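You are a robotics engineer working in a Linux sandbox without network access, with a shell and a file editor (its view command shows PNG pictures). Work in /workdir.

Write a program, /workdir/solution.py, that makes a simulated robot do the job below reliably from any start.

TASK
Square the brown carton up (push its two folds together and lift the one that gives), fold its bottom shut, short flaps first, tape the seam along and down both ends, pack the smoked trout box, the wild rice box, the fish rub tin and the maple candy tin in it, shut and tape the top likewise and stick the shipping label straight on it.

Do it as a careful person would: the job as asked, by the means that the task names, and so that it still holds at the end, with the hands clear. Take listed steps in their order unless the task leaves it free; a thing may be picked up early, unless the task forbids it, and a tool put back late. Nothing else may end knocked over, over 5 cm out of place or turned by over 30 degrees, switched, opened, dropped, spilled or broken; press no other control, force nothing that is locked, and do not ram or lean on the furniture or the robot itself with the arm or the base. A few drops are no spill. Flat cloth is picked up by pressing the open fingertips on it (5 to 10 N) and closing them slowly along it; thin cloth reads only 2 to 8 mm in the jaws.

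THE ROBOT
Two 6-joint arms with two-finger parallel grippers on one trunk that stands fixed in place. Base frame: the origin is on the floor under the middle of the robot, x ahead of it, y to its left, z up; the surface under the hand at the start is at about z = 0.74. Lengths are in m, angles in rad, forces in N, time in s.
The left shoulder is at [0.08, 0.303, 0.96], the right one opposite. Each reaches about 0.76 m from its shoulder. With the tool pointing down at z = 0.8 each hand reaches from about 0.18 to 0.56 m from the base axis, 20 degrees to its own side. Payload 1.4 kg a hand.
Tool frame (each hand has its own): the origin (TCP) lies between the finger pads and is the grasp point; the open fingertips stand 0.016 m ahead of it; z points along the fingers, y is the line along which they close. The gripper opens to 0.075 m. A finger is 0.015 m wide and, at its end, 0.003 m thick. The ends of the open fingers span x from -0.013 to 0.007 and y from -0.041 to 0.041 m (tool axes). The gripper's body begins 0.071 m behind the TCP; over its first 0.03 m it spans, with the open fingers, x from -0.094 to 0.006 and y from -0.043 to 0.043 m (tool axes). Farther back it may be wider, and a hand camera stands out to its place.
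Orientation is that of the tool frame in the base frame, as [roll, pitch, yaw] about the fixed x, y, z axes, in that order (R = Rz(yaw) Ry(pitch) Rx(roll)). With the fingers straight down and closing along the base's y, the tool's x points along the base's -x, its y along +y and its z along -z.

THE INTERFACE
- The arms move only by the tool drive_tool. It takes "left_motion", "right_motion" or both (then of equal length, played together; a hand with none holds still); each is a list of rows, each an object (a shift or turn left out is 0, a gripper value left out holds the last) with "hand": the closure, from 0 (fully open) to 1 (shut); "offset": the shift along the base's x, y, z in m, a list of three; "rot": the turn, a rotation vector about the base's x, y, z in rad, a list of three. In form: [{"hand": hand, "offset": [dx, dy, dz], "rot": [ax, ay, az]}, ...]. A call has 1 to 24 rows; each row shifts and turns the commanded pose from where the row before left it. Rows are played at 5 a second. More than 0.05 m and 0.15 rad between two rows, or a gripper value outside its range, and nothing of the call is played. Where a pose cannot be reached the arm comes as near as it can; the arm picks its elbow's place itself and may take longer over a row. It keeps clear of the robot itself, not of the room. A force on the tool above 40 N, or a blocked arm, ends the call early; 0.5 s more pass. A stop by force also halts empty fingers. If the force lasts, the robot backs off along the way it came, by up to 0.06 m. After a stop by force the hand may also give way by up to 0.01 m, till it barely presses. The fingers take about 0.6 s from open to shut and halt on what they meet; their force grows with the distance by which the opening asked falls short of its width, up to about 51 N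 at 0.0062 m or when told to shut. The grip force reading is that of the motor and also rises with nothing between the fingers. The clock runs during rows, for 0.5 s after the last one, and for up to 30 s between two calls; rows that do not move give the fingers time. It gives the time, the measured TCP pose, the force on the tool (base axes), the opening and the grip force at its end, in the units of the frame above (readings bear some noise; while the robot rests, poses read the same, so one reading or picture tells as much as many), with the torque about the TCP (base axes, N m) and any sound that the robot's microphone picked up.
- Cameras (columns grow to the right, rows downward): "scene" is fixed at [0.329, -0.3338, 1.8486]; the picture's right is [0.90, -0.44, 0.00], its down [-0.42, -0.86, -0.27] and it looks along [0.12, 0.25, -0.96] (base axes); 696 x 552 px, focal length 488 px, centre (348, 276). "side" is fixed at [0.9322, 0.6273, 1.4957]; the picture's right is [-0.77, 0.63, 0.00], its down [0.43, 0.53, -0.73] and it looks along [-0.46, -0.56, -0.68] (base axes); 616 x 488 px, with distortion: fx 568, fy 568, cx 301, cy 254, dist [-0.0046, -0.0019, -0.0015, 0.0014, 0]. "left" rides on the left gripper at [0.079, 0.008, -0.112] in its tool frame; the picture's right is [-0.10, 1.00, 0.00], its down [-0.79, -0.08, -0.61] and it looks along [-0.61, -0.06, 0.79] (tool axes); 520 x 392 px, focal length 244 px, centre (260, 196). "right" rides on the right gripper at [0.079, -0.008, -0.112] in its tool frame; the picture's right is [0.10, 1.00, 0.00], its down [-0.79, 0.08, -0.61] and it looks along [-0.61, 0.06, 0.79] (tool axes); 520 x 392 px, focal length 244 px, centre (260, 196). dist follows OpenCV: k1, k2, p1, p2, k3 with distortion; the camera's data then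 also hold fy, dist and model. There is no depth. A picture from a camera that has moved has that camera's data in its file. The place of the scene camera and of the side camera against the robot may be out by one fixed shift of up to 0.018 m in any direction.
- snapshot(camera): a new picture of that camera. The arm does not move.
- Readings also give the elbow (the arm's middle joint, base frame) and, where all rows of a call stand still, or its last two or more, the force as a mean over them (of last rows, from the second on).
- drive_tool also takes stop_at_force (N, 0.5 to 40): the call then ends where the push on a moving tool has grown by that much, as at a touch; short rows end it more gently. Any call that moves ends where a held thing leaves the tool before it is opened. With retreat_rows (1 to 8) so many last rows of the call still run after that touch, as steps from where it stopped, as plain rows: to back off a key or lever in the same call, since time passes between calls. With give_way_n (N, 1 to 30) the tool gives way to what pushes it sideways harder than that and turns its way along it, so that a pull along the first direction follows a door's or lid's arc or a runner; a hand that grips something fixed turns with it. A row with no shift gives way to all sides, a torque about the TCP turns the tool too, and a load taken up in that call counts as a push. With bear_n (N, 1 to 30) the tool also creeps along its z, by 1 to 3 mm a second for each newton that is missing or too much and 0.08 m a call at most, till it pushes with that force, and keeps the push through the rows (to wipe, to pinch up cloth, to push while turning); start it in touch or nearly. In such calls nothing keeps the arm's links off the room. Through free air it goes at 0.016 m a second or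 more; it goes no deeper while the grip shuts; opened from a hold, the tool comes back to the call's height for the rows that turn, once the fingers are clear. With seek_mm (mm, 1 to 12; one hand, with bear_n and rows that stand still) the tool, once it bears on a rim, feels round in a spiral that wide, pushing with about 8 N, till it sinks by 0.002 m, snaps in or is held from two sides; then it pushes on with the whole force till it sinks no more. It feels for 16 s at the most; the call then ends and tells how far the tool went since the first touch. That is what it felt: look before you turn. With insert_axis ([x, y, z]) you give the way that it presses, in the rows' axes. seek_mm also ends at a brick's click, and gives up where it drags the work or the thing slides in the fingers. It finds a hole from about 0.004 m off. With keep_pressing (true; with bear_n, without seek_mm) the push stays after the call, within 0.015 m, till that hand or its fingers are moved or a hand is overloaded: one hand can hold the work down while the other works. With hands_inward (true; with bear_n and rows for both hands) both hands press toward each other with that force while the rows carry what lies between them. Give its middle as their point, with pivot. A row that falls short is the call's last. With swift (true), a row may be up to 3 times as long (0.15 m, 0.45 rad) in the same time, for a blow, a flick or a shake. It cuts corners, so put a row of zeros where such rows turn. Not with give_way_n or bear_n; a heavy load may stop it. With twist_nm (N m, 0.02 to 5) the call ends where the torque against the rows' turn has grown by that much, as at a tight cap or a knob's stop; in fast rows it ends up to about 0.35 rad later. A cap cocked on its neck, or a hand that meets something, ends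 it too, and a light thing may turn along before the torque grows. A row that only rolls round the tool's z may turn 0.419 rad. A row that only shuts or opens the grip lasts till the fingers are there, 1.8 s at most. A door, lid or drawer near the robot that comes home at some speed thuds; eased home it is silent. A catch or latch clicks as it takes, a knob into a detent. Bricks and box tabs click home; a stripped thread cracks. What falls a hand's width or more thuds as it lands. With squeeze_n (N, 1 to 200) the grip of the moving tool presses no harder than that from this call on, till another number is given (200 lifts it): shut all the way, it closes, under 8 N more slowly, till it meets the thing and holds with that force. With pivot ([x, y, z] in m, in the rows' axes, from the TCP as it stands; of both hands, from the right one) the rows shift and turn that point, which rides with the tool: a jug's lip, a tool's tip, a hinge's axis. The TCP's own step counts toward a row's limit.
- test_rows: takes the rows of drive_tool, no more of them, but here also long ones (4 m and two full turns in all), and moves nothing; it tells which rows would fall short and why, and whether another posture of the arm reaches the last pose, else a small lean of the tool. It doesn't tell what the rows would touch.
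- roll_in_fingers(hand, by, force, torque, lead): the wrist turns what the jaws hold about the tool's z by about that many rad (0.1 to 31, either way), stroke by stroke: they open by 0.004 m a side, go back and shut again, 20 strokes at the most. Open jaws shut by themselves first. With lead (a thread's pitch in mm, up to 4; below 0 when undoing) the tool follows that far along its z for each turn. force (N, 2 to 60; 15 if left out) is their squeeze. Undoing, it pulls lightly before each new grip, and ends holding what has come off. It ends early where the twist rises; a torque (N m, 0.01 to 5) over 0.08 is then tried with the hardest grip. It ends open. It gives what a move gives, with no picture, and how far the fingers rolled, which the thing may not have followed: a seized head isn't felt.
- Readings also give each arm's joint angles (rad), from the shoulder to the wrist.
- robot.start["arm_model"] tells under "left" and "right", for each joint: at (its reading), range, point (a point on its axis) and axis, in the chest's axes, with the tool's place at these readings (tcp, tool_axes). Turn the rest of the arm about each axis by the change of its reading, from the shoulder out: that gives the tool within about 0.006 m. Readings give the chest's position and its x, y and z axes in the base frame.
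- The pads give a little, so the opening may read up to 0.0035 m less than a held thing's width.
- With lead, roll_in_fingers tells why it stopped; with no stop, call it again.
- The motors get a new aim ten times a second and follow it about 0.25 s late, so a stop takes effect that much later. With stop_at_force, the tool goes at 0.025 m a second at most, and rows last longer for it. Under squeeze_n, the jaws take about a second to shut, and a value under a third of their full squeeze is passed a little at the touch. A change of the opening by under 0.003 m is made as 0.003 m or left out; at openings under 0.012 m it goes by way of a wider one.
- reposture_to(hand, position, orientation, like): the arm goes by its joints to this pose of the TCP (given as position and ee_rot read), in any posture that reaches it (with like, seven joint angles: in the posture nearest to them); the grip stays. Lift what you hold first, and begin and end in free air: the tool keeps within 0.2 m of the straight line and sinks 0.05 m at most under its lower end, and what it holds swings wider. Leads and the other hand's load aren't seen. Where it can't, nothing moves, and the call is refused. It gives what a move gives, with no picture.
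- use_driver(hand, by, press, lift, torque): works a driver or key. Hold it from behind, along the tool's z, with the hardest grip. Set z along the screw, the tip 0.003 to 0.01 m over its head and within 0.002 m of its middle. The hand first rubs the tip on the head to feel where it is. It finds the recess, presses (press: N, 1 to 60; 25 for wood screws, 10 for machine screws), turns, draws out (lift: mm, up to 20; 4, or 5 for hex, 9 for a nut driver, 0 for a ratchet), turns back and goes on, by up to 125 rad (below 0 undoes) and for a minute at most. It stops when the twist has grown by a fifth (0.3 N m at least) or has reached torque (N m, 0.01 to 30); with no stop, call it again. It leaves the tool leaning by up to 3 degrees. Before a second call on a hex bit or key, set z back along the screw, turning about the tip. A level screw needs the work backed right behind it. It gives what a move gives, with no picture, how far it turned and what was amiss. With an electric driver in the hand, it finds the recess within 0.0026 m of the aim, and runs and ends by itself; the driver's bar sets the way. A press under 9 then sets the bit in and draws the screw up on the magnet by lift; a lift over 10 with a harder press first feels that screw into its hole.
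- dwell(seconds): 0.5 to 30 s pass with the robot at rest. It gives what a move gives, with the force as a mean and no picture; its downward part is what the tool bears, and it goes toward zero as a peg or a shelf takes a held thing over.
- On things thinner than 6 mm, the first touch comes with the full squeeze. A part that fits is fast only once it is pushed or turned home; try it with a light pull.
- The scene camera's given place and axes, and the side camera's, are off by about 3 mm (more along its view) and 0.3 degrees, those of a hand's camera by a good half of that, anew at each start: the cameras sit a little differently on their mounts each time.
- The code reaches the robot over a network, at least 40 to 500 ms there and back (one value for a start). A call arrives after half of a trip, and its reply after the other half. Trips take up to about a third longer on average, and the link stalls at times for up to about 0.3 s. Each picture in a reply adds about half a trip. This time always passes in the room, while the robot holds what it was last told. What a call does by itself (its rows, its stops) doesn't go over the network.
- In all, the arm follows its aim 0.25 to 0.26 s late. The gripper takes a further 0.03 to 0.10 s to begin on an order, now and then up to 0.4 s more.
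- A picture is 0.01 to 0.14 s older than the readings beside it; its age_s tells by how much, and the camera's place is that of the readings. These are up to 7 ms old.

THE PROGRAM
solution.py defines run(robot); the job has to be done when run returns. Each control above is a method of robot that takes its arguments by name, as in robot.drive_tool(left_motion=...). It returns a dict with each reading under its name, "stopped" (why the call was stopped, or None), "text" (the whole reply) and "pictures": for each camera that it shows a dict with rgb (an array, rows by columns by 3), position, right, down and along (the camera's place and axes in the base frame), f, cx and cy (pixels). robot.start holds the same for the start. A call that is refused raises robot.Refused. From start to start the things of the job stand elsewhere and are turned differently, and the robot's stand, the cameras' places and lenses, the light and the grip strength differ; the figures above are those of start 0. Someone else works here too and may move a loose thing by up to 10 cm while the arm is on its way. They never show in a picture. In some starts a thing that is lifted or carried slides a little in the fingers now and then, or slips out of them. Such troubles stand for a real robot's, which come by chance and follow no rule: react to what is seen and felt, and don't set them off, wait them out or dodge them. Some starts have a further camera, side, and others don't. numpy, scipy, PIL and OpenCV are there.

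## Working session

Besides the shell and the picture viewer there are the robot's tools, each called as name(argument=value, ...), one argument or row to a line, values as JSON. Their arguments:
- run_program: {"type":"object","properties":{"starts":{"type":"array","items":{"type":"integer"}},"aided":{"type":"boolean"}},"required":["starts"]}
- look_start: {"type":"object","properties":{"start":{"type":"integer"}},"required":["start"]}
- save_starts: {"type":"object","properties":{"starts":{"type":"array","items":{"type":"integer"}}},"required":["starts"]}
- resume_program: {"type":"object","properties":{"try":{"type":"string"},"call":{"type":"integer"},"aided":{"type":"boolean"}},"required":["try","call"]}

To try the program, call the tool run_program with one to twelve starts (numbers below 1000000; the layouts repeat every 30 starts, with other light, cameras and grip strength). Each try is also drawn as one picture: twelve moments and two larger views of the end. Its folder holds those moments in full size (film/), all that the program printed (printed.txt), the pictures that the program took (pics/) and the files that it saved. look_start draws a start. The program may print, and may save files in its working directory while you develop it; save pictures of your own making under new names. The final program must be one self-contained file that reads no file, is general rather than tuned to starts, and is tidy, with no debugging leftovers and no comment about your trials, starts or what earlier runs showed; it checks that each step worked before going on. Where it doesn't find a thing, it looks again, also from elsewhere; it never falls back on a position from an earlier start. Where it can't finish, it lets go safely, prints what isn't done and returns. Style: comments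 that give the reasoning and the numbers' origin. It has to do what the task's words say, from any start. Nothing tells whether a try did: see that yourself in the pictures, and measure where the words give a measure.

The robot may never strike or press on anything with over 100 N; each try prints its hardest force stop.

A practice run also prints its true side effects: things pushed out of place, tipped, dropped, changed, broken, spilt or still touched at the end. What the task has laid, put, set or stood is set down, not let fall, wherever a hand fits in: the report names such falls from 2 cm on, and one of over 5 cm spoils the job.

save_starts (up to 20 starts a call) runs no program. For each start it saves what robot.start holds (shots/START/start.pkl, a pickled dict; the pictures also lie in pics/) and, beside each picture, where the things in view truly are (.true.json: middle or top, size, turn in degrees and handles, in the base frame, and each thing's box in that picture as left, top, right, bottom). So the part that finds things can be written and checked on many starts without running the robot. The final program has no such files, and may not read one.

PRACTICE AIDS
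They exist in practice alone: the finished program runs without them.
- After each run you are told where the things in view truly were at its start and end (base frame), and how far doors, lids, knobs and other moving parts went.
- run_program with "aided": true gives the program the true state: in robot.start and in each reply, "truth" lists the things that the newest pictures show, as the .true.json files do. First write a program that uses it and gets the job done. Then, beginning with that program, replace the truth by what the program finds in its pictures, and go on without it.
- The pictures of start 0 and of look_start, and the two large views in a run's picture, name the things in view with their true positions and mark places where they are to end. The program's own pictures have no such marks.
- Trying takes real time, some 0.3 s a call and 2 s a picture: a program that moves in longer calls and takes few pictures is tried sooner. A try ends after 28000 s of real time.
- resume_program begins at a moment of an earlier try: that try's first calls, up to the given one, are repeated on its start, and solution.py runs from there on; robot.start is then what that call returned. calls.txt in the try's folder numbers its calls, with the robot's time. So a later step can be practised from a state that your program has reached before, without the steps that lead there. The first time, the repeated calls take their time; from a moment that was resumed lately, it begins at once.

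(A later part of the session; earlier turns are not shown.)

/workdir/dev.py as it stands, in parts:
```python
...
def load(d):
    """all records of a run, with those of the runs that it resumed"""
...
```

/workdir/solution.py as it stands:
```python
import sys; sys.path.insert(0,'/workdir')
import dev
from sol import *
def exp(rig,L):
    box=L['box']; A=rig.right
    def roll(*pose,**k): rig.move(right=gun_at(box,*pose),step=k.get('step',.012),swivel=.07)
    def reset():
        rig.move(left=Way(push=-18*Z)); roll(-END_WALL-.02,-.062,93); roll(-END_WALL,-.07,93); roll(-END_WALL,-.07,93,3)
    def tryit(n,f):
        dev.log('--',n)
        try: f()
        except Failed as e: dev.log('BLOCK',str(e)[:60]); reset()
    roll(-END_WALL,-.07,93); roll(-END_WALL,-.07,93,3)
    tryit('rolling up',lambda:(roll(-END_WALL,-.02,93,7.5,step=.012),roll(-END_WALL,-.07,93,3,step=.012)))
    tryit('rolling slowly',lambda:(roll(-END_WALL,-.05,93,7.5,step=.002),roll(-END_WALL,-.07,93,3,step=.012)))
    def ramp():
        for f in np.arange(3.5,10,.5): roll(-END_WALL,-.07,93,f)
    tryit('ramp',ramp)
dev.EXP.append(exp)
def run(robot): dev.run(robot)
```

```bash
cd /workdir && cat parts/80_tape.py parts/85_pack.py parts/88_label.py parts/90_run.py; cat devsol.py; cat dev.py
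```

```text
# ---------------------------------------------------------------- taping

ROLLER_RADIUS = 0.012
END_WALL = HALF_L + CARD + ROLLER_RADIUS  # the roller's axis, when it is on an end wall
LEFT_WAITS = Way(vec(0.44, 0.42, 1.1), down(-10, 45), 1, ZERO)  # over the goods, clear of the gun


def see_shut(rig, guess, top):
    place, _, match = fit_carton(rig.look(), lambda: shut(top), guess)
    if match < 0.3:
        raise Failed("the shut carton is not to be seen")
    return place


def gun_at(box, along, up, slope, forward_push=0.0, up_push=0.0):
    """The roller's axis over the seam; the handle leads it, rising from the level by slope."""
    to_roller = -turn(box.across, slope) @ box.along
    gun = frame(-box.across, to_roller)
    return Way(box.at(0, along, up) + gun @ (vec(TAPING_GRIP, 0, 0.002) - ROLLER), gun @ down(180), None,
               box.along * forward_push + Z * up_push)


def fingertip(box, across, along, up, press=0.0):
    """The left hand's shut fingers on the top, leaning well away from the right hand."""
    R = down(-10, 28, -22)
    return Way(tip_at(box.at(across, along, up), R), R, 1, -Z * press)


def fingertip_way_in(box):
    return [LEFT_WAITS, Way(box.at(0, 0.22, 0.21), down(-10, 45, -10)), Way(box.at(0, 0.04, 0.15), down(-10, 42, -18))]


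def lay_tape(rig, box):
    """Up the right end, along the seam and down the left end. Tape sticks under 4 N and more."""
    def roll(*pose):
        rig.move(right=gun_at(box, *pose), step=0.012, swivel=0.07)

    # The left hand's press on the seam keeps the carton from sliding under the first pushes.
    roll(-END_WALL - 0.022, -0.062, 93)
    rig.settle("right")
    roll(-END_WALL, -0.062, 93)
    for up in (-0.062, -0.035, -0.012):
        roll(-END_WALL, up, 93, 7.5, 1)
    # Pressed, the roller would not climb the edge; lifted over it, it draws the tape tight there.
    roll(-END_WALL, 0, 86, 1, 1)
    roll(-0.118, 0.02, 80)
    roll(-0.095, 0.018, 75)
    for along in (-0.095, -0.07, -0.04):
        roll(along, ROLLER_RADIUS, 75, 0.5, -9)
    # That much tape holds the flaps. The handle sinks as it goes: upright, the blade would cut.
    p = rig.left.p
    rig.move(left=[Way(push=ZERO), Way(p + box.along * 0.02 + Z * 0.015), Way(p + box.along * 0.14 + Z * 0.05), LEFT_WAITS])
    roll(0.028, ROLLER_RADIUS, 58, 0.5, -8)
    roll(0.092, ROLLER_RADIUS, 35, 0.5, -6.5)
    roll(0.112, 0.016, 25, 0.5)
    roll(END_WALL + 0.012, 0.011, 3)
    roll(END_WALL + 0.012, -0.03, 3)
    rig.move(left=fingertip_way_in(box) + [fingertip(box, 0, 0.01, 0.03)], step=0.035)
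    rig.settle("left")
    rig.move(left=[fingertip(box, 0, 0.01, 0), fingertip(box, 0, 0.01, 0, 12)], step=0.012)
    roll(END_WALL, -0.03, 3)
    roll(END_WALL, -0.03, 3, -6.5)
    roll(END_WALL, -0.064, 3, -6.5, -1)
    roll(END_WALL + 0.003, -0.064, 3)
    rig.move(left=[fingertip(box, 0, 0.01, 0)] + fingertip_way_in(box)[::-1], step=0.035)
    # Drawn straight off the wall, the tape runs over the blade and parts within 0.1 m.
    rig.heard = ""
    for along, slope in ((0.008, 30), (0.023, 55), (0.063, 55), (0.113, 55)):
        roll(END_WALL + along, -0.062, slope)
    if "snap" not in rig.heard:
        raise Failed("the tape was not cut")


def tape_seam(rig, bench, rim):
    """With the left hand on the seam."""
    rig.park("right")
    bench.carton = see_shut(rig, bench.carton, rim + CARD)
    box, level_box = Box(bench.carton, rim + CARD), Box(bench.carton, 0.9)
    beside = gun_at(level_box, -0.33, 0, 60)
    take_gun(rig, bench, True)
    rig.right.contact = down(180).T @ (ROLLER - X * TAPING_GRIP)
    rig.move(right=[beside, gun_at(level_box, -0.18, -0.04, 93)], swivel=0.1)
    lay_tape(rig, box)
    rig.move(right=[gun_at(level_box, 0.2, 0, 60), gun_at(level_box, 0.1, 0.045, 70), gun_at(level_box, 0, 0.05, 75),
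                    gun_at(level_box, -0.22, 0.04, 75), beside], step=0.035, swivel=0.1)
    set_down(rig, "right", *gun_hold(bench.stand, True), 0.055, over=0.16)
    bench.gun = bench.stand


def shut_bottom(rig, bench):
    fold_shut(rig, bench, RIM_UPSIDE_DOWN)


def tape_bottom(rig, bench):
    tape_seam(rig, bench, RIM_UPSIDE_DOWN)


def shut_top(rig, bench):
    fold_shut(rig, bench, RIM_UPRIGHT)


def tape_top(rig, bench):
    tape_seam(rig, bench, RIM_UPRIGHT)


# ---------------------------------------------------------------- turning over and packing

def turn_over(rig, bench):
    """Clamp the end walls between the hands, lift, and roll the left wrist by half a turn.

    The left hand's two fingertips drive the carton; the right's shut tips are its other bearing.
    """
    def clamp(place, height, roll, push=0.0, gap=0.0):
        box = Box(place, height)
        axis = turn(box.across, 3) @ box.along
        left_R = turn(axis, roll) @ frame(-axis, -Z)
        right_R = level(place.heading + 82, 22, 80)
        half = HALF_L + CARD + gap
        return {"left": Way(tip_at(box.origin + axis * half, left_R), left_R, closure(0.045), -axis * push),
                "right": Way(tip_at(box.origin - axis * half, right_R, 0.002), right_R, 1, axis * push)}

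    # The lower fingertip is just on the wall. Lifted to `high`, the flaps swing clear of the table.
    held, high = RIM_UPSIDE_DOWN - WALL + 0.034, 0.905
    for _ in range(3):
        rig.park(*SIDE)
        start = see_shut(rig, bench.carton, RIM_UPSIDE_DOWN + CARD)
        above = clamp(start, held + 0.1, -90, gap=0.04)
        rig.travel(**{hand: arm.swing(arm.raised(*above[hand][:3])) for hand, arm in rig.arms.items()})
        rig.move(**clamp(start, held, -90, gap=0.025))
        rig.settle(*SIDE)
        if still_there(rig, shut(RIM_UPSIDE_DOWN), start):
            break
        rig.move(**{hand: arm.rise(0.98) for hand, arm in rig.arms.items()})
    else:
        raise Failed("the carton does not stay put")
    rig.move(**together(clamp(start, held, -90), clamp(start, held, -90, 8)), step=0.01)
    rig.move(**clamp(start, high, -90, 8), step=0.015)
    for f in (0.25, 0.5, 0.75, 1):
        place = Place(start.p + (TURNED_AT.p - start.p) * f, start.heading + (TURNED_AT.heading - start.heading) * f)
        rig.move(**clamp(place, high, -90 + 180 * f, 8), swivel=0.1)
    low = TABLE + RIM_UPSIDE_DOWN + CARD - held
    rig.move(**clamp(TURNED_AT, low + 0.015, 90, 8), step=0.015)
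    rig.move(**clamp(TURNED_AT, low - 0.008, 90, 8), step=0.008)
    rig.move(**together(clamp(TURNED_AT, low - 0.004, 90), clamp(TURNED_AT, low, 90, gap=0.03)), step=0.012)
    rig.move(**{hand: arm.rise(1.0) for hand, arm in rig.arms.items()})
    bench.carton = TURNED_AT


# Across, along, the TCP's height, the tool's yaw against the carton, and its roll. The right short
# flap will be folded deep inside, so that end stays empty. The boxes lie across the middle, rice on
# trout, and the tins stand at the left end, where the hand leans away from the long walls.
PLACES_INSIDE = {TROUT: (-0.042, 0, 0.804, 0, 0), RICE: (-0.04, 0, 0.816, 0, 0),
                 FISH_RUB: (-0.035, 0.066, 0.802, -90, -10), MAPLE: (0.035, 0.066, 0.802, -90, 10)}


def put_inside(rig, box, good):
    arm = rig.left
    across, along, height, yaw, roll = PLACES_INSIDE[good]
    p, R = at_height(box.at(across, along), height), down(box.heading + yaw, 0, roll)
    # Carried level, as it was taken, so that its far end clears the flaps.
    over = arm.raised(at_height(p, 0.98), down(box.heading + yaw, PACKING_HOLDS[good][0], roll))
    rig.move(left=[arm.rise(0.98), over], step=0.04, swivel=0.14)
    rig.settle("left")
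    if not has_good(rig, good):
        let_go(rig, "left", 0.075)
        return False
    rig.move(left=[arm.raised(at_height(p, 0.92), R), arm.raised(at_height(p, 0.87), R)], step=0.02)
    rig.settle("left")
    rig.move(left=[Way(p + Z * 0.02, R), Way(p, R)], step=0.012)
    let_go(rig, "left", good.width + 0.013)
    rig.move(left=[arm.raised(at_height(p, 0.88), R), over])
    return True


def pack(rig, bench):
    carry_by_flaps(rig, bench, RIM_UPRIGHT, PACK_AT)
    rig.move(left=Way(grip=0.5), right=Way(grip=0.5))
    rig.move(**{hand: arm.rise(1.0) for hand, arm in rig.arms.items()})
    rig.park(*SIDE)
    for good in GOODS:
        for _ in range(4):
            set_goods_aside(rig, bench, GRID[..., 1] - GOODS_FROM_Y + 0.05)
            bench.carton, _ = see_open(rig, bench.carton, RIM_UPRIGHT)
            hold = best_hold(rig.left, bench, good, bench.goods[good], True)
            if take_good(rig, bench, good, hold) and put_inside(rig, Box(bench.carton, RIM_UPRIGHT), good):
                del bench.goods[good]
                break
        else:
            raise Failed(f"the {good.name} could not be packed")


# ---------------------------------------------------------------- the label

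def label_tool(p, heading, dip):
    """Fingertips at p, one over the other, pointing along the heading; the camera is to their left."""
    R = frame(turn(ahead(heading + 90), dip) @ ahead(heading), ahead(heading + 90))
    return Way(tip_at(p, R), R)


def take_label(rig):
    """Pinch the end that stands 24 mm out of the feeder, as flatly as the arm can, and draw it off."""
    arm = rig.right
    for _ in range(3):
        rig.park("right")
        label = find(rig, "shipping label", spot_label, "right")
        along = ahead(label.heading)
        end = at_height(label.p, LABEL_HEIGHT) - along * 0.038
        dip = max(range(40, 71, 5), key=lambda dip: min(0.1, arm.margin(*label_tool(end, label.heading, dip)[:2])))
        p, R = label_tool(end, label.heading, dip)[:2]
        ready = p - R[:, 2] * 0.06
        rig.travel(right=arm.swing(arm.raised(ready + Z * 0.08, R, closure(0.04))) + [arm.raised(ready, R)])
        rig.settle("right")
        seen = spot_label(rig.look("right"))
        if not seen or norm(seen.p - label.p) < 0.012:
            rig.move(right=Way(p, R), step=0.012)
            rig.settle("right")
            # Its glue side sticks to the lower finger, so the hand rises as that finger comes in.
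            rig.move(right=[Way(p + Z * up, R, grip) for up, grip in ((0.004, 0.7), (0.008, 0.85), (0.012, 1))], hold=3)
            rig.move(right=[arm.raised(p - along * back + Z * up, R) for back, up in ((0.02, 0.025), (0.03, 0.06), (0.03, 0.14))], step=0.012)
            return
        rig.move(right=arm.rise(0.98))
    raise Failed("the shipping label could not be taken")


def stick_label(rig, bench):
    """On the near flap, along the seam, as the leaflet shows it."""
    top = RIM_UPRIGHT + CARD
    rig.park(*SIDE)
    bench.carton = see_shut(rig, bench.carton, top)
    box, across = Box(bench.carton, top), -0.03

    def held(along, up, dip=25):
        return label_tool(box.at(across, along, up), box.heading + 90, dip)

    take_label(rig)
    rig.travel(right=rig.right.swing(held(-0.1, 0.13, 35), held(-0.04, 0.09)))
    rig.settle("right")
    # Its free end lands first. The lower finger's rib keeps the held end 15 mm up.
    rig.move(right=[held(-0.035, 0.06), held(-0.04, 0.045), held(-0.045, 0.03), held(-0.048, 0.015)], step=0.008)
    rig.move(left=rig.left.swing(LEFT_WAITS) + fingertip_way_in(box) + [fingertip(box, across, 0.025, 0.03)], step=0.035)
    rig.settle("left")
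    rig.move(left=[fingertip(box, across, 0.025, 0), fingertip(box, across, 0.025, 0, 8)], step=0.012)
    rig.move(right=Way(grip=closure(0.011)))
    rig.move(right=[held(-0.06, 0.014), held(-0.09, 0.016), held(-0.12, 0.03)], step=0.008)
    rig.travel(right=rig.right.rise(0.98))
    rig.park("right")
    for along in (0.0, -0.025, -0.048, 0.048):
        rig.move(left=[Way(push=ZERO), Way(rig.left.p + Z * 0.015), fingertip(box, across, along, 0.015),
                       fingertip(box, across, along, 0), fingertip(box, across, along, 0, 6)], step=0.015, hold=2)
    rig.move(left=[Way(push=ZERO)] + fingertip_way_in(box)[::-1], step=0.035)


def put_gun_back(rig, bench):
    """The carton now stands near where the gun lay, so it is first pushed to the left."""
    top = RIM_UPRIGHT + CARD
    rig.park(*SIDE)
    box = Box(see_shut(rig, bench.carton, top), TABLE + 0.05)
    R = down(box.heading + 90, 30)
    way = max(solid[:, 1].max() for solid in put(GUN_PLAN, bench.gun_home)) + 0.05 + HALF_L - box.origin[1]

    def pusher(along, up=0.0):
        return Way(tip_at(box.at(0, -HALF_L - 0.012 + along, up), R), R, 0)

    if way > 0:
        rig.travel(right=rig.right.swing(pusher(-0.03, 0.16)) + [pusher(-0.03)])
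        rig.move(right=pusher(way + 0.02), step=0.012)
        rig.move(right=[pusher(way - 0.02), rig.right.raised(*pusher(way - 0.04, 0.16)[:2])])
    move_gun(rig, bench, bench.gun_home)


# ---------------------------------------------------------------- the job

STEPS = (("lay the tape gun ready", lay_gun_ready), ("make room", clear_table),
         ("square the carton up", square_up), ("stand it bottom up", stand_up),
         ("fold its bottom shut", shut_bottom), ("tape its bottom", tape_bottom),
         ("turn it upright", turn_over), ("pack the goods", pack),
         ("fold its top shut", shut_top), ("tape its top", tape_top),
         ("stick the label on", stick_label), ("put the tape gun back", put_gun_back))


def withdraw(rig):
    """Set down what a hand still carries where it was taken, and bring both hands clear."""
    for hand, arm in rig.arms.items():
        try:
            if arm.origin:
                rig.move(**{hand: arm.rise(1.05)})
                set_down(rig, hand, *arm.origin, 0.075)
            else:
                let_go(rig, hand, max(arm.opening, 0.03))
                rig.move(**{hand: arm.rise(1.05)})
            rig.park(hand)
        except Failed as trouble:
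            print(f"The {hand} hand could not be brought clear: {trouble}.")


def run(robot):
    rig, done = Rig(robot), 0
    try:
        bench = survey(rig)
        for _, step in STEPS:
            step(rig, bench)
            done += 1
        rig.park(*SIDE)
        print("The carton is packed, taped and labelled.")
    except Failed as trouble:
        print(f"Stopped because {trouble}. Not done: {'; '.join(name for name, _ in STEPS[done:])}.")
        withdraw(rig)
import sys; sys.path.insert(0,'/workdir')
import dev
def run(robot): dev.run(robot,STOP)
STOP=99
# Development harness: records every call, logs moves against the truth, replays records for resuming.
import sys,os,pickle,traceback,copy,time,glob
import numpy as np, cv2
import sol
from sol import *
class Diverged(BaseException): pass
def pack_reply(r):
    r=dict(r)
    if r.get('pictures'): r['pictures']={k:dict(v,rgb=cv2.imencode('.png',np.asarray(v['rgb']),[cv2.IMWRITE_PNG_COMPRESSION,1])[1]) for k,v in r['pictures'].items()}
    return r
def unpack_reply(r):
    r=dict(r)
    if r.get('pictures'): r['pictures']={k:dict(v,rgb=cv2.imdecode(v['rgb'],1)) for k,v in r['pictures'].items()}
    return r
def load(d):
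    """all records of a run, with those of the runs that it resumed"""
    out={}
    with open(d+'/rec.pkl','rb') as f:
        while True:
            try: x=pickle.load(f)
            except Exception: break
            if x[0]=='parent': out.update({n:v for n,v in load(x[1]).items() if n<=x[2]})
            else: out[x[0]]=x[1:]
    return out
def same(a,b):
    if isinstance(a,dict): return isinstance(b,dict) and a.keys()==b.keys() and all(same(a[k],b[k]) for k in a)
    if isinstance(a,list): return isinstance(b,list) and len(a)==len(b) and all(map(same,a,b))
    if isinstance(a,float): return abs(a-b)<TOL[0]
    return a==b
EXP=[]; LAST=[1e9]; TOL=[2e-4]; SNAPS={}; PEEK={}
class Refused(Exception): pass
class Proxy:
    def __init__(s,robot,rec=None,upto=0,n=0,out=None):
        s.robot,s.rec,s.upto,s.n,s.out=robot,rec,upto,n,out
        s.Refused=robot.Refused if robot else Refused
        s.start=unpack_reply(rec[0][2]) if rec else robot.start
        s.real=rec[upto][2].get('real',upto) if rec else 0; s.truth={}; s.time=0; s.note(s.start)
        if out and not rec: s.write((0,'start',{},pack_reply(s.start)))
    def peek(s,cam,name):
        s.real+=1
        try: cv2.imwrite('peek_%s_%s.png'%(name,cam),np.asarray(s.robot.snapshot(camera=cam)['pictures'][cam]['rgb'])[...,::-1])
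        except s.Refused: s.real-=1
    def write(s,x):
        with open(s.out,'ab') as f: pickle.dump(x,f)
    def note(s,r):
        s.time=r.get('time',s.time)
        if 'truth' in r: s.truth={t['name'].replace('brown carton ',''):t for t in r['truth']}
    def __getattr__(s,c):
        if c not in('drive_tool','snapshot','dwell'): raise AttributeError(c)
        def f(**a):
            if s.n<s.upto:
                c0,a0,r=s.rec[s.n+1]
                if not s.robot and (c0!=c or not same(a0,a)): raise Diverged()
                r=unpack_reply(r)
            elif not s.robot or s.n>=LAST[0]: raise Diverged()
            else:
                r=getattr(s.robot,c)(**a); s.real+=1; s.write((s.n+1,c,a,dict(pack_reply(r),real=s.real)))
                for cam in SNAPS.get(s.n+1,()): s.peek(cam,'%d'%(s.n+1))
            s.n+=1; s.note(r); return r
        return f
LOG=['log.txt']
def log(*a):
    with open(LOG[0],'a') as f: print(*a,file=f)
def where(depth=2,skip=('move','play','travel','roll','call','look','wrapped','settle','park','let_go')):
    f=sys._getframe(depth); o=[]
    while f and len(o)<1:
        if f.f_code.co_filename.endswith(('sol.py','solution.py')) and f.f_code.co_name not in skip and f.f_code.co_name[0]!='<': o.append('%s:%d'%(f.f_code.co_name,f.f_lineno))
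        f=f.f_back
    return '<'.join(o)
def mm(v): return ','.join('%d'%round(x*1e3) for x in v)
def carton(T):
    """true middle, heading"""
    if 'left wall' in T and 'right wall' in T:
        l,r=vec(*T['left wall']['centre']),vec(*T['right wall']['centre'])
        return (l+r)/2,wrap(heading_of(l-r)-90,180)
def state(T):
    c=carton(T); o=''
    if c: o='c %s h%.1f t%d w%.0f'%(mm(c[0]),c[1],T.get('brown carton',{}).get('tilt',-1),T['left wall']['now'])
    for e in('bottom','top'):
        a=[T.get('%s %s flap'%(w,e),{}).get('now') for w in('left','right','front','back')]
        if any(x is not None and abs(x)>1.5 for x in a) and not all(x is None or abs(x-90)<1.5 for x in a): o+=' %s[%s]'%(e[0].upper(),' '.join('-' if x is None else '%.0f'%x for x in a))
    return o
def thing(T,n):
    t=T.get(n)
    return '%s y%d t%d'%(mm(t['handles'][0] if 'handles' in t else t['centre']),t['yaw'],t['tilt']) if t else '-'
def show(x):
    if isinstance(x,Place): return '%s h%.1f'%(mm(x.p[:2]),x.heading)
    if isinstance(x,(tuple,list,np.ndarray)): return '('+' '.join(map(show,x))+')'
    if isinstance(x,(float,np.floating)): return '%.3g'%x
    return str(x)
def instrument(px):
    M=Rig.move; last=['']
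    def wrapped(self,left=None,right=None,*a,**k):
        if EXP and px.n>=px.upto:
            f=sys._getframe(1); L={}
            while f: L={**f.f_locals,**L}; f=f.f_back
            EXP.pop()(self,L); raise Diverged()
        n0=px.n; h0=len(self.heard)
        try: return M(self,left,right,*a,**k)
        finally:
            w=where(); o='%d %.0fs %s'%(px.n,px.time,w)+('*' if sys._getframe(1).f_code.co_name=='settle' else '')
            for h,ways in(('left',left),('right',right)):
                if ways is not None: A=self.arms[h]; o+=' %s[%s r%.0f w%.1f]'%(h[0].upper(),mm(A.lag()),math.degrees(norm(rotvec(A.pose()[1]@A.R.T))),A.opening*1e3)+(' D%d'%(norm(A.sent[0]-A.pose()[0])*1e3) if norm(A.sent[0]-A.pose()[0])>.08 else '')
            s=state(px.truth)
            if any(k in w for k in('gun','set_down','lay_tape','tape_seam')): s+=' G '+thing(px.truth,'blue tape gun')
            if 'label' in w: s+=' Lb '+thing(px.truth,'shipping label')
            if any(k in w for k in('good','inside')): s+=' | '+' | '.join(thing(px.truth,g.name) for g in GOODS)
            if s!=last[0]: o+=' '+s
            if px.robot and px.n>px.upto:
                for key,cams in PEEK.items():
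                    if w.startswith(key) and sys._getframe(1).f_code.co_name!='settle':
                        for cam in cams: px.peek(cam,'%d'%px.n)
            last[0]=s; log(o,self.heard[h0:].replace('\n',' ')[:60])
    Rig.move=wrapped
    def spy(name,true):
        F=getattr(sol,name)
        def wrapped(*a,**k):
            r=F(*a,**k); log('%d  = %s %s %s'%(px.n,name,show(r),true(*a))); return r
        setattr(sol,name,wrapped)
    spy('spot_good',lambda v,g:'%s %s T %s'%(v.hand or'',g.name[:5],thing(px.truth,g.name)))
    spy('spot_gun',lambda v:'%s T %s'%(v.hand or'',thing(px.truth,'blue tape gun')))
    spy('spot_label',lambda v:'%s T %s'%(v.hand or'',thing(px.truth,'shipping label')))
    def flat(v):
        t=px.truth.get('brown carton'); return 'T %s h%d'%(mm((vec(*t['centre'])-.08*ahead(t['yaw']+180))[:2]),wrap(t['yaw']+90)) if t else ''
    spy('spot_flat',flat); spy('fit_carton',lambda *a:'T '+state(px.truth))
    for n in('still_there',)+tuple(getattr(sol,n).__name__ for n in dir(sol) if n.startswith('is_') and n!='is_tin'): spy(n,lambda *a:'')
    A=sol.adjust
    def adjust(views):
        key='/workdir/v/adj_%x.pkl'%int(sum(int(v.rgb[::7,::7].sum())*(i+1) for i,v in enumerate(views)))
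        r=pickle.load(open(key,'rb')) if os.path.exists(key) else A(views); pickle.dump(r,open(key,'wb'))
        log('  = adjust miss %.2f scene %s'%(r[1],mm(r[0][0,:3])),*[np.degrees(r[0][i,6:12]).round(1) for i in(1,2)]); return r
    sol.adjust=adjust
def go(px,ck=None,stop=99,save=None,after=None):
    instrument(px)
    try:
        if ck: k0,px.n,rig,bench=pickle.load(open(ck,'rb')); rig.robot=px
        else: rig=Rig(px); k0=0; bench=survey(rig)
        for k,(name,step) in enumerate(STEPS):
            if k<k0: continue
            if save: rig.robot=None; pickle.dump((k,px.n,rig,bench),open(save,'wb')); rig.robot=px
            if k>=stop: break
            log('== %d %s (call %d, %.0f s)'%(k,name,px.n,px.time)); step(rig,bench)
        else: rig.park(*SIDE)
        if after: after(rig,bench)
        log('== END',px.n,px.time); ok='ok'
    except Failed as e:
        ok='FAILED %s @%s'%(e,' '.join('%s:%d'%(f.name,f.lineno) for f in traceback.extract_tb(e.__traceback__)[1:] if f.name not in('wrapped','move','play'))); log('==',px.n,ok)
    except Exception: ok=traceback.format_exc()[-500:]; log(ok)
    if px.robot:
        print(px.n,ok[:200])
        if ok!='ok':
            for cam in('scene','side'):
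                try: px.snapshot(camera=cam)
                except Exception: pass
def run(robot,stop=99,after=None,last=1e9):
    LAST[0]=last
    try: run1(robot,stop,after)
    except Diverged: pass
def run1(robot,stop,after):
    """resume/START.pkl, if there, says what to resume"""
    start=os.getcwd().split('_start')[-1]; cfg='/workdir/resume/%s.pkl'%start
    if robot.start['time']>0:
        parent,upto,ck=pickle.load(open(cfg,'rb')); px=Proxy(robot,load(parent),upto,out='rec.pkl'); px.write(('parent',parent,upto)); go(px,ck,stop,after=after)
    else: go(Proxy(robot,out='rec.pkl'),None,stop,after=after)
```

```bash
cd /workdir && cat dry.py; cat ed.py; cat rp.py; ls runs | tail -20; df -h . | tail -1; ./py - <<'E'
import dev
r=dev.load('runs/084_start10')
n=max(k for k in r if r[k][0]=='drive_tool')
print(r[n][2]['text'][:900])
E
```

```text
# kinematic dry run of sol.py on the true layouts: ideal robot, scripted vision. Reports IK margins, arm gaps, low swings.
import sys,inspect,collections,pickle
import sol, tp, cap
from sol import *
from scipy.spatial.transform import Rotation as Rot
worst=collections.defaultdict(lambda:[9,9,None,None]); calls=[0]; T=[0]
def where():
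    f=sys._getframe(2); o=[]
    while f and len(o)<2:
        if f.f_code.co_filename.endswith('sol.py') and f.f_code.co_name not in('move','play','travel','park','roll','<dictcomp>'): o.append('%s:%d'%(f.f_code.co_name,f.f_lineno))
        f=f.f_back
    return '<'.join(o)
def one(s):
    st=pickle.load(open('shots/%d/start.pkl'%s,'rb'))
    class Rb: start=st
    rig=Rig(Rb); b,L=tp.bench(s); low=[9]
    aim=Arm.aim
    def aim2(self,p,R,push):
        w=worst[where()]; m=self.margin(p,R)
        if m<w[0]: w[0]=m; q,sp=inverse(self.hand,p,R); k=np.minimum(q-LOWEST,HIGHEST-q); w[2]=(s,self.hand[0],int(np.argmin(k))+1 if k.min()<m+1e-6 else 'reach' if 8*sp<m+1e-6 else 'cam')
        out=aim(self,p,R,push); self.read_q=self.q-self.sag(self.q); self.read_pose=(p,R)
        g=cap.gap(*[cap.pts(cap.links(h,a.p,a.R)[1]) for h,a in rig.arms.items()])[0]
        if g<w[1]: w[1]=g; w[3]=s
        return out
    Arm.aim=aim2
    def play(rows): T[0]+=len(rows)*.2+.8*(1+len(rows)//24); rig.heard='snap'
    rig.play=play; rig.look=lambda *a:1; rig.settle=lambda *a:None
    sol.still_there=lambda *a:True; sol.has_gun=sol.has_good=sol.has_card=lambda *a:True
    sol.spot_gun=lambda v:b.gun; sol.spot_good=lambda v,g:b.goods[g]; sol.spot_flat=lambda v:b.flat; sol.spot_label=lambda v:L
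    sol.see_lying=lambda r,g:(g,80); sol.see_shut=lambda r,g,z:g; sol.see_open=lambda r,g,*a,**k:(g,-10 if g is STAND_AT else 0)
    def sf(rig,a,e,h): slide(rig,a,e,h); b.flat=e
    sol.slide_flat=sf
    def mg(rig,b,goal): set_down(rig,'right',*gun_hold(goal,False,take_gun(rig,b,False,goal)),.05); b.gun=goal
    sol.move_gun=mg
    try:
        rig.park(*SIDE)
        for n,f in STEPS[:STOP]: f(rig,b)
        rig.park(*SIDE)
    except Failed as e: print(s,e)
    Arm.aim=aim
slide=sol.slide_flat; STOP=int(sys.argv[1])
for s in (map(int,sys.argv[2:]) if sys.argv[2:] else range(30)): T[0]=0; one(s)
print('last: %.0f s'%T[0])
for k,w in worst.items():
    if w[0]<-.001 or w[1]<.112: print(k,'ik %.2f'%w[0],w[2],'gap %.3f'%w[1],w[3])
# edit helper: rep('file prefix', old, new)
import glob
def rep(f,old,new,count=1):
    p=glob.glob('/workdir/parts/%s*'%f)[0]; s=open(p).read()
    assert s.count(old)>=1,('missing',f,old[:70])
    assert count!=1 or s.count(old)==1,('many',f,old[:70])
    open(p,'w').write(s.replace(old,new))
def between(f,a,b,new):
    """replace from the start of a up to the start of b"""
    p=glob.glob('/workdir/parts/%s*'%f)[0]; s=open(p).read(); i=s.index(a); j=s.index(b,i) if b else len(s)
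    open(p,'w').write(s[:i]+new+s[j:])
# rp.py RUN[_startS] [N]: replay offline with the current sol.py up to the first changed call (or N); prepares resume/S.pkl; log in v/rp.log
import dev,sys,glob,pickle,os
a=sys.argv[1].split('_'); d=glob.glob('/workdir/runs/%s_start%s'%(a[0].zfill(3),a[1] if a[1:] else '*'))[0]; s=d.split('_start')[1]
rec=dev.load(d); N=int(sys.argv[2]) if sys.argv[2:] else max(rec)
if sys.argv[3:]: dev.TOL[0]=float(sys.argv[3])
dev.LOG[0]='/workdir/v/rp%s.log'%s; open(dev.LOG[0],'w'); ck='/workdir/resume/ck%s.pkl'%s
if os.path.exists(ck): os.remove(ck)
px=dev.Proxy(None,rec,N)
try: dev.go(px,save=ck); print('program ended at',px.n)
except dev.Diverged:
    import traceback; print('stops in',' '.join('%s:%d'%(f.name,f.lineno) for f in traceback.extract_tb(sys.exc_info()[2]) if f.filename.endswith('sol.py')))
pickle.dump((d,px.n,ck if os.path.exists(ck) else None),open('/workdir/resume/%s.pkl'%s,'wb')); print(os.path.basename(d),'n',px.n,'of',max(rec),'-> resume call',rec[px.n][2].get('real',px.n))
081_start0
081_start14
081_start19
081_start2
081_start21
081_start8
082_start19
082_start2
082_start21
082_start8
083_start2
084_start10
084_start19
084_start2
084_start21
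084_start23
084_start8
085_start21
086_start23
087_start23
/dev/vda        252G  3.1G   79G   4% /
time: 123.1
left_position: [0.1601, 0.5831, 1.0035]
left_ee_rot: [-3.135, 0.009, -1.834]
left_contact_force: [-0.8, -1.2, -1.2]
left_mean force: [0.05, -1.02, -0.43]
left_wrist_torque: [0.01, 0.01, 0.01]
left_grip_width: 0.0
left_grasp_force: 39.6
left_joint angles: [-1.244, 0.276, 0.0, 1.417, 1.442, 1.564, 0.065]
left_elbow: [0.0889, 0.3869, 1.214]
right_position: [0.5384, -0.3533, 0.7779]
right_ee_rot: [3.1, 0.299, 1.939]
right_contact_force: [-0.3, -0.4, 0.8]
right_mean force: [0.26, 0.08, -0.51]
right_wrist_torque: [0.01, 0.0, 0.02]
right_grip_width: 0.0548
right_grasp_force: 0.1
right_joint angles: [-0.105, 0.904, 0.0, 1.316, 0.742, 1.815, 1.07]
right_elbow: [0.2859, -0.324, 1.123]
right hand out of reach, approached as far as the arm can: row 1 (row 1: the arm can't take that pose from this posture; short by 0.0 m and 0.052 rad)
right joints allow a turn about the tool's z of: [0.8
```

```bash
cd /workdir && ./py - <<'E'
import dev,numpy as np
r=dev.load('runs/084_start10')
n=max(k for k in r if r[k][0]=='drive_tool')
print(r[n][2]['text'][850:])
for k in range(n-4,n+1):
    c,a,x=r[k]; print(k,c,[(np.round(w['offset'],3).tolist(),np.round(w['rot'],3).tolist(),w.get('hand')) for w in a.get('right_motion',[])][:4], x['right_position'],x['right_joint angles'])
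print(r[0][2]['arm_model']['right'])
E
./lg 084_10 0 | tail -12
```

```text
ht joints allow a turn about the tool's z of: [0.873, -3.142]
chest position: [0.0, -0.0, 0.9601]
chest axes: [[1.0, 0.0, 0.0], [0.0, 1.0, 0.0], [0.0, 0.0, 1.0]]
51 drive_tool [([0.008, 0.009, 0.003], [0.023, -0.02, 0.014], None)] [0.5335, -0.3454, 0.8059] [-0.11, 0.857, 0.0, 1.286, 0.843, 1.763, 1.087]
52 drive_tool [([-0.005, -0.004, -0.0], [-0.025, 0.024, 0.01], None)] [0.5312, -0.3472, 0.8066] [-0.11, 0.859, 0.0, 1.279, 0.859, 1.773, 1.079]
53 drive_tool [([-0.001, 0.0, -0.015], [0.0, 0.0, -0.0], None), ([0.0, -0.0, -0.011], [0.0, 0.0, -0.0], None), ([0.0, -0.0, -0.011], [0.0, 0.0, -0.0], None)] [0.5411, -0.353, 0.7856] [-0.108, 0.895, 0.0, 1.302, 0.759, 1.803, 1.079]
54 drive_tool [([-0.015, 0.007, -0.018], [0.038, 0.062, 0.006], None)] [0.5389, -0.3516, 0.7774] [-0.103, 0.906, 0.0, 1.316, 0.742, 1.81, 1.072]
55 drive_tool [([0.0, 0.0, 0.0], [0.0, 0.0, 0.0], 0.2666666666666666)] [0.5384, -0.3533, 0.7779] [-0.105, 0.904, 0.0, 1.316, 0.742, 1.815, 1.07]
{'at': [0.78191, 0.32044, 0.0, 1.54846, 1.26554, 1.57429, 0.77685], 'range': [[-2.58309, 3.01942], [-1.53589, 2.05949], [0.0, 0.0], [0.03491, 3.05433], [-1.53589, 1.53589], [0.03491, 3.10669], [-2.05949, 2.05949]], 'point': [[0.06, -0.3, -0.0409], [0.0742, -0.2859, 0.0], [0.0742, -0.2859, 0.0], [0.1332, -0.2273, 0.2506], [0.3119, -0.0499, 0.236], [0.3403, -0.0217, 0.1622], [0.3125, -0.0494, 0.1267]], 'axis': [[0.0, 0.0, 1.0], [-0.7046, 0.7096, 0.0], [0.0, 0.0, 0.0], [-0.7046, 0.7096, 0.0], [-0.7046, 0.7096, 0.0], [-0.7096, -0.7046, -0.0071], [0.0075, 0.0026, -1.0]], 'slides': [False, False, False, False, False, False, False], 'tcp': [0.2695, -0.0493, -0.0047], 'tool_axes': [[-1.0, -0.0051, -0.0075], [-0.0051, 1.0, 0.0025], [0.0075, 0.0026, -1.0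]]}
== 0 lay the tape gun ready (call 43, 98 s)
44 = spot_gun 455,-258 h3.0 T -
45 take_gun:1110 R[-1,-1,1 r0 w55.1] G 455,-256,769 y3 t0 
46 = still_there True 
47 take_gun:1113 R[1,0,0 r0 w55.1] 
48 take_gun:1115 R[1,0,0 r0 w21.9] 
49 take_gun:1119 R[-1,-1,-5 r1 w21.9] G 450,-257,906 y4 t1 
50 set_down:1142 R[-3,-3,2 r1 w21.9] G 518,-318,807 y-69 t6 
53 set_down:1144 R[7,-5,11 r2 w21.9] G 529,-322,784 y-69 t4 
54 set_down:1145 R[7,-5,5 r3 w21.9] G 527,-322,775 y-69 t2 
55 set_down:1145 R[0,0,0 r0 w54.8] G 525,-321,769 y-69 t0 
== 55 FAILED an arm stopped (out of reach) @lay_gun_ready:1162 move_gun:1152 set_down:1145 let_go:1136
```

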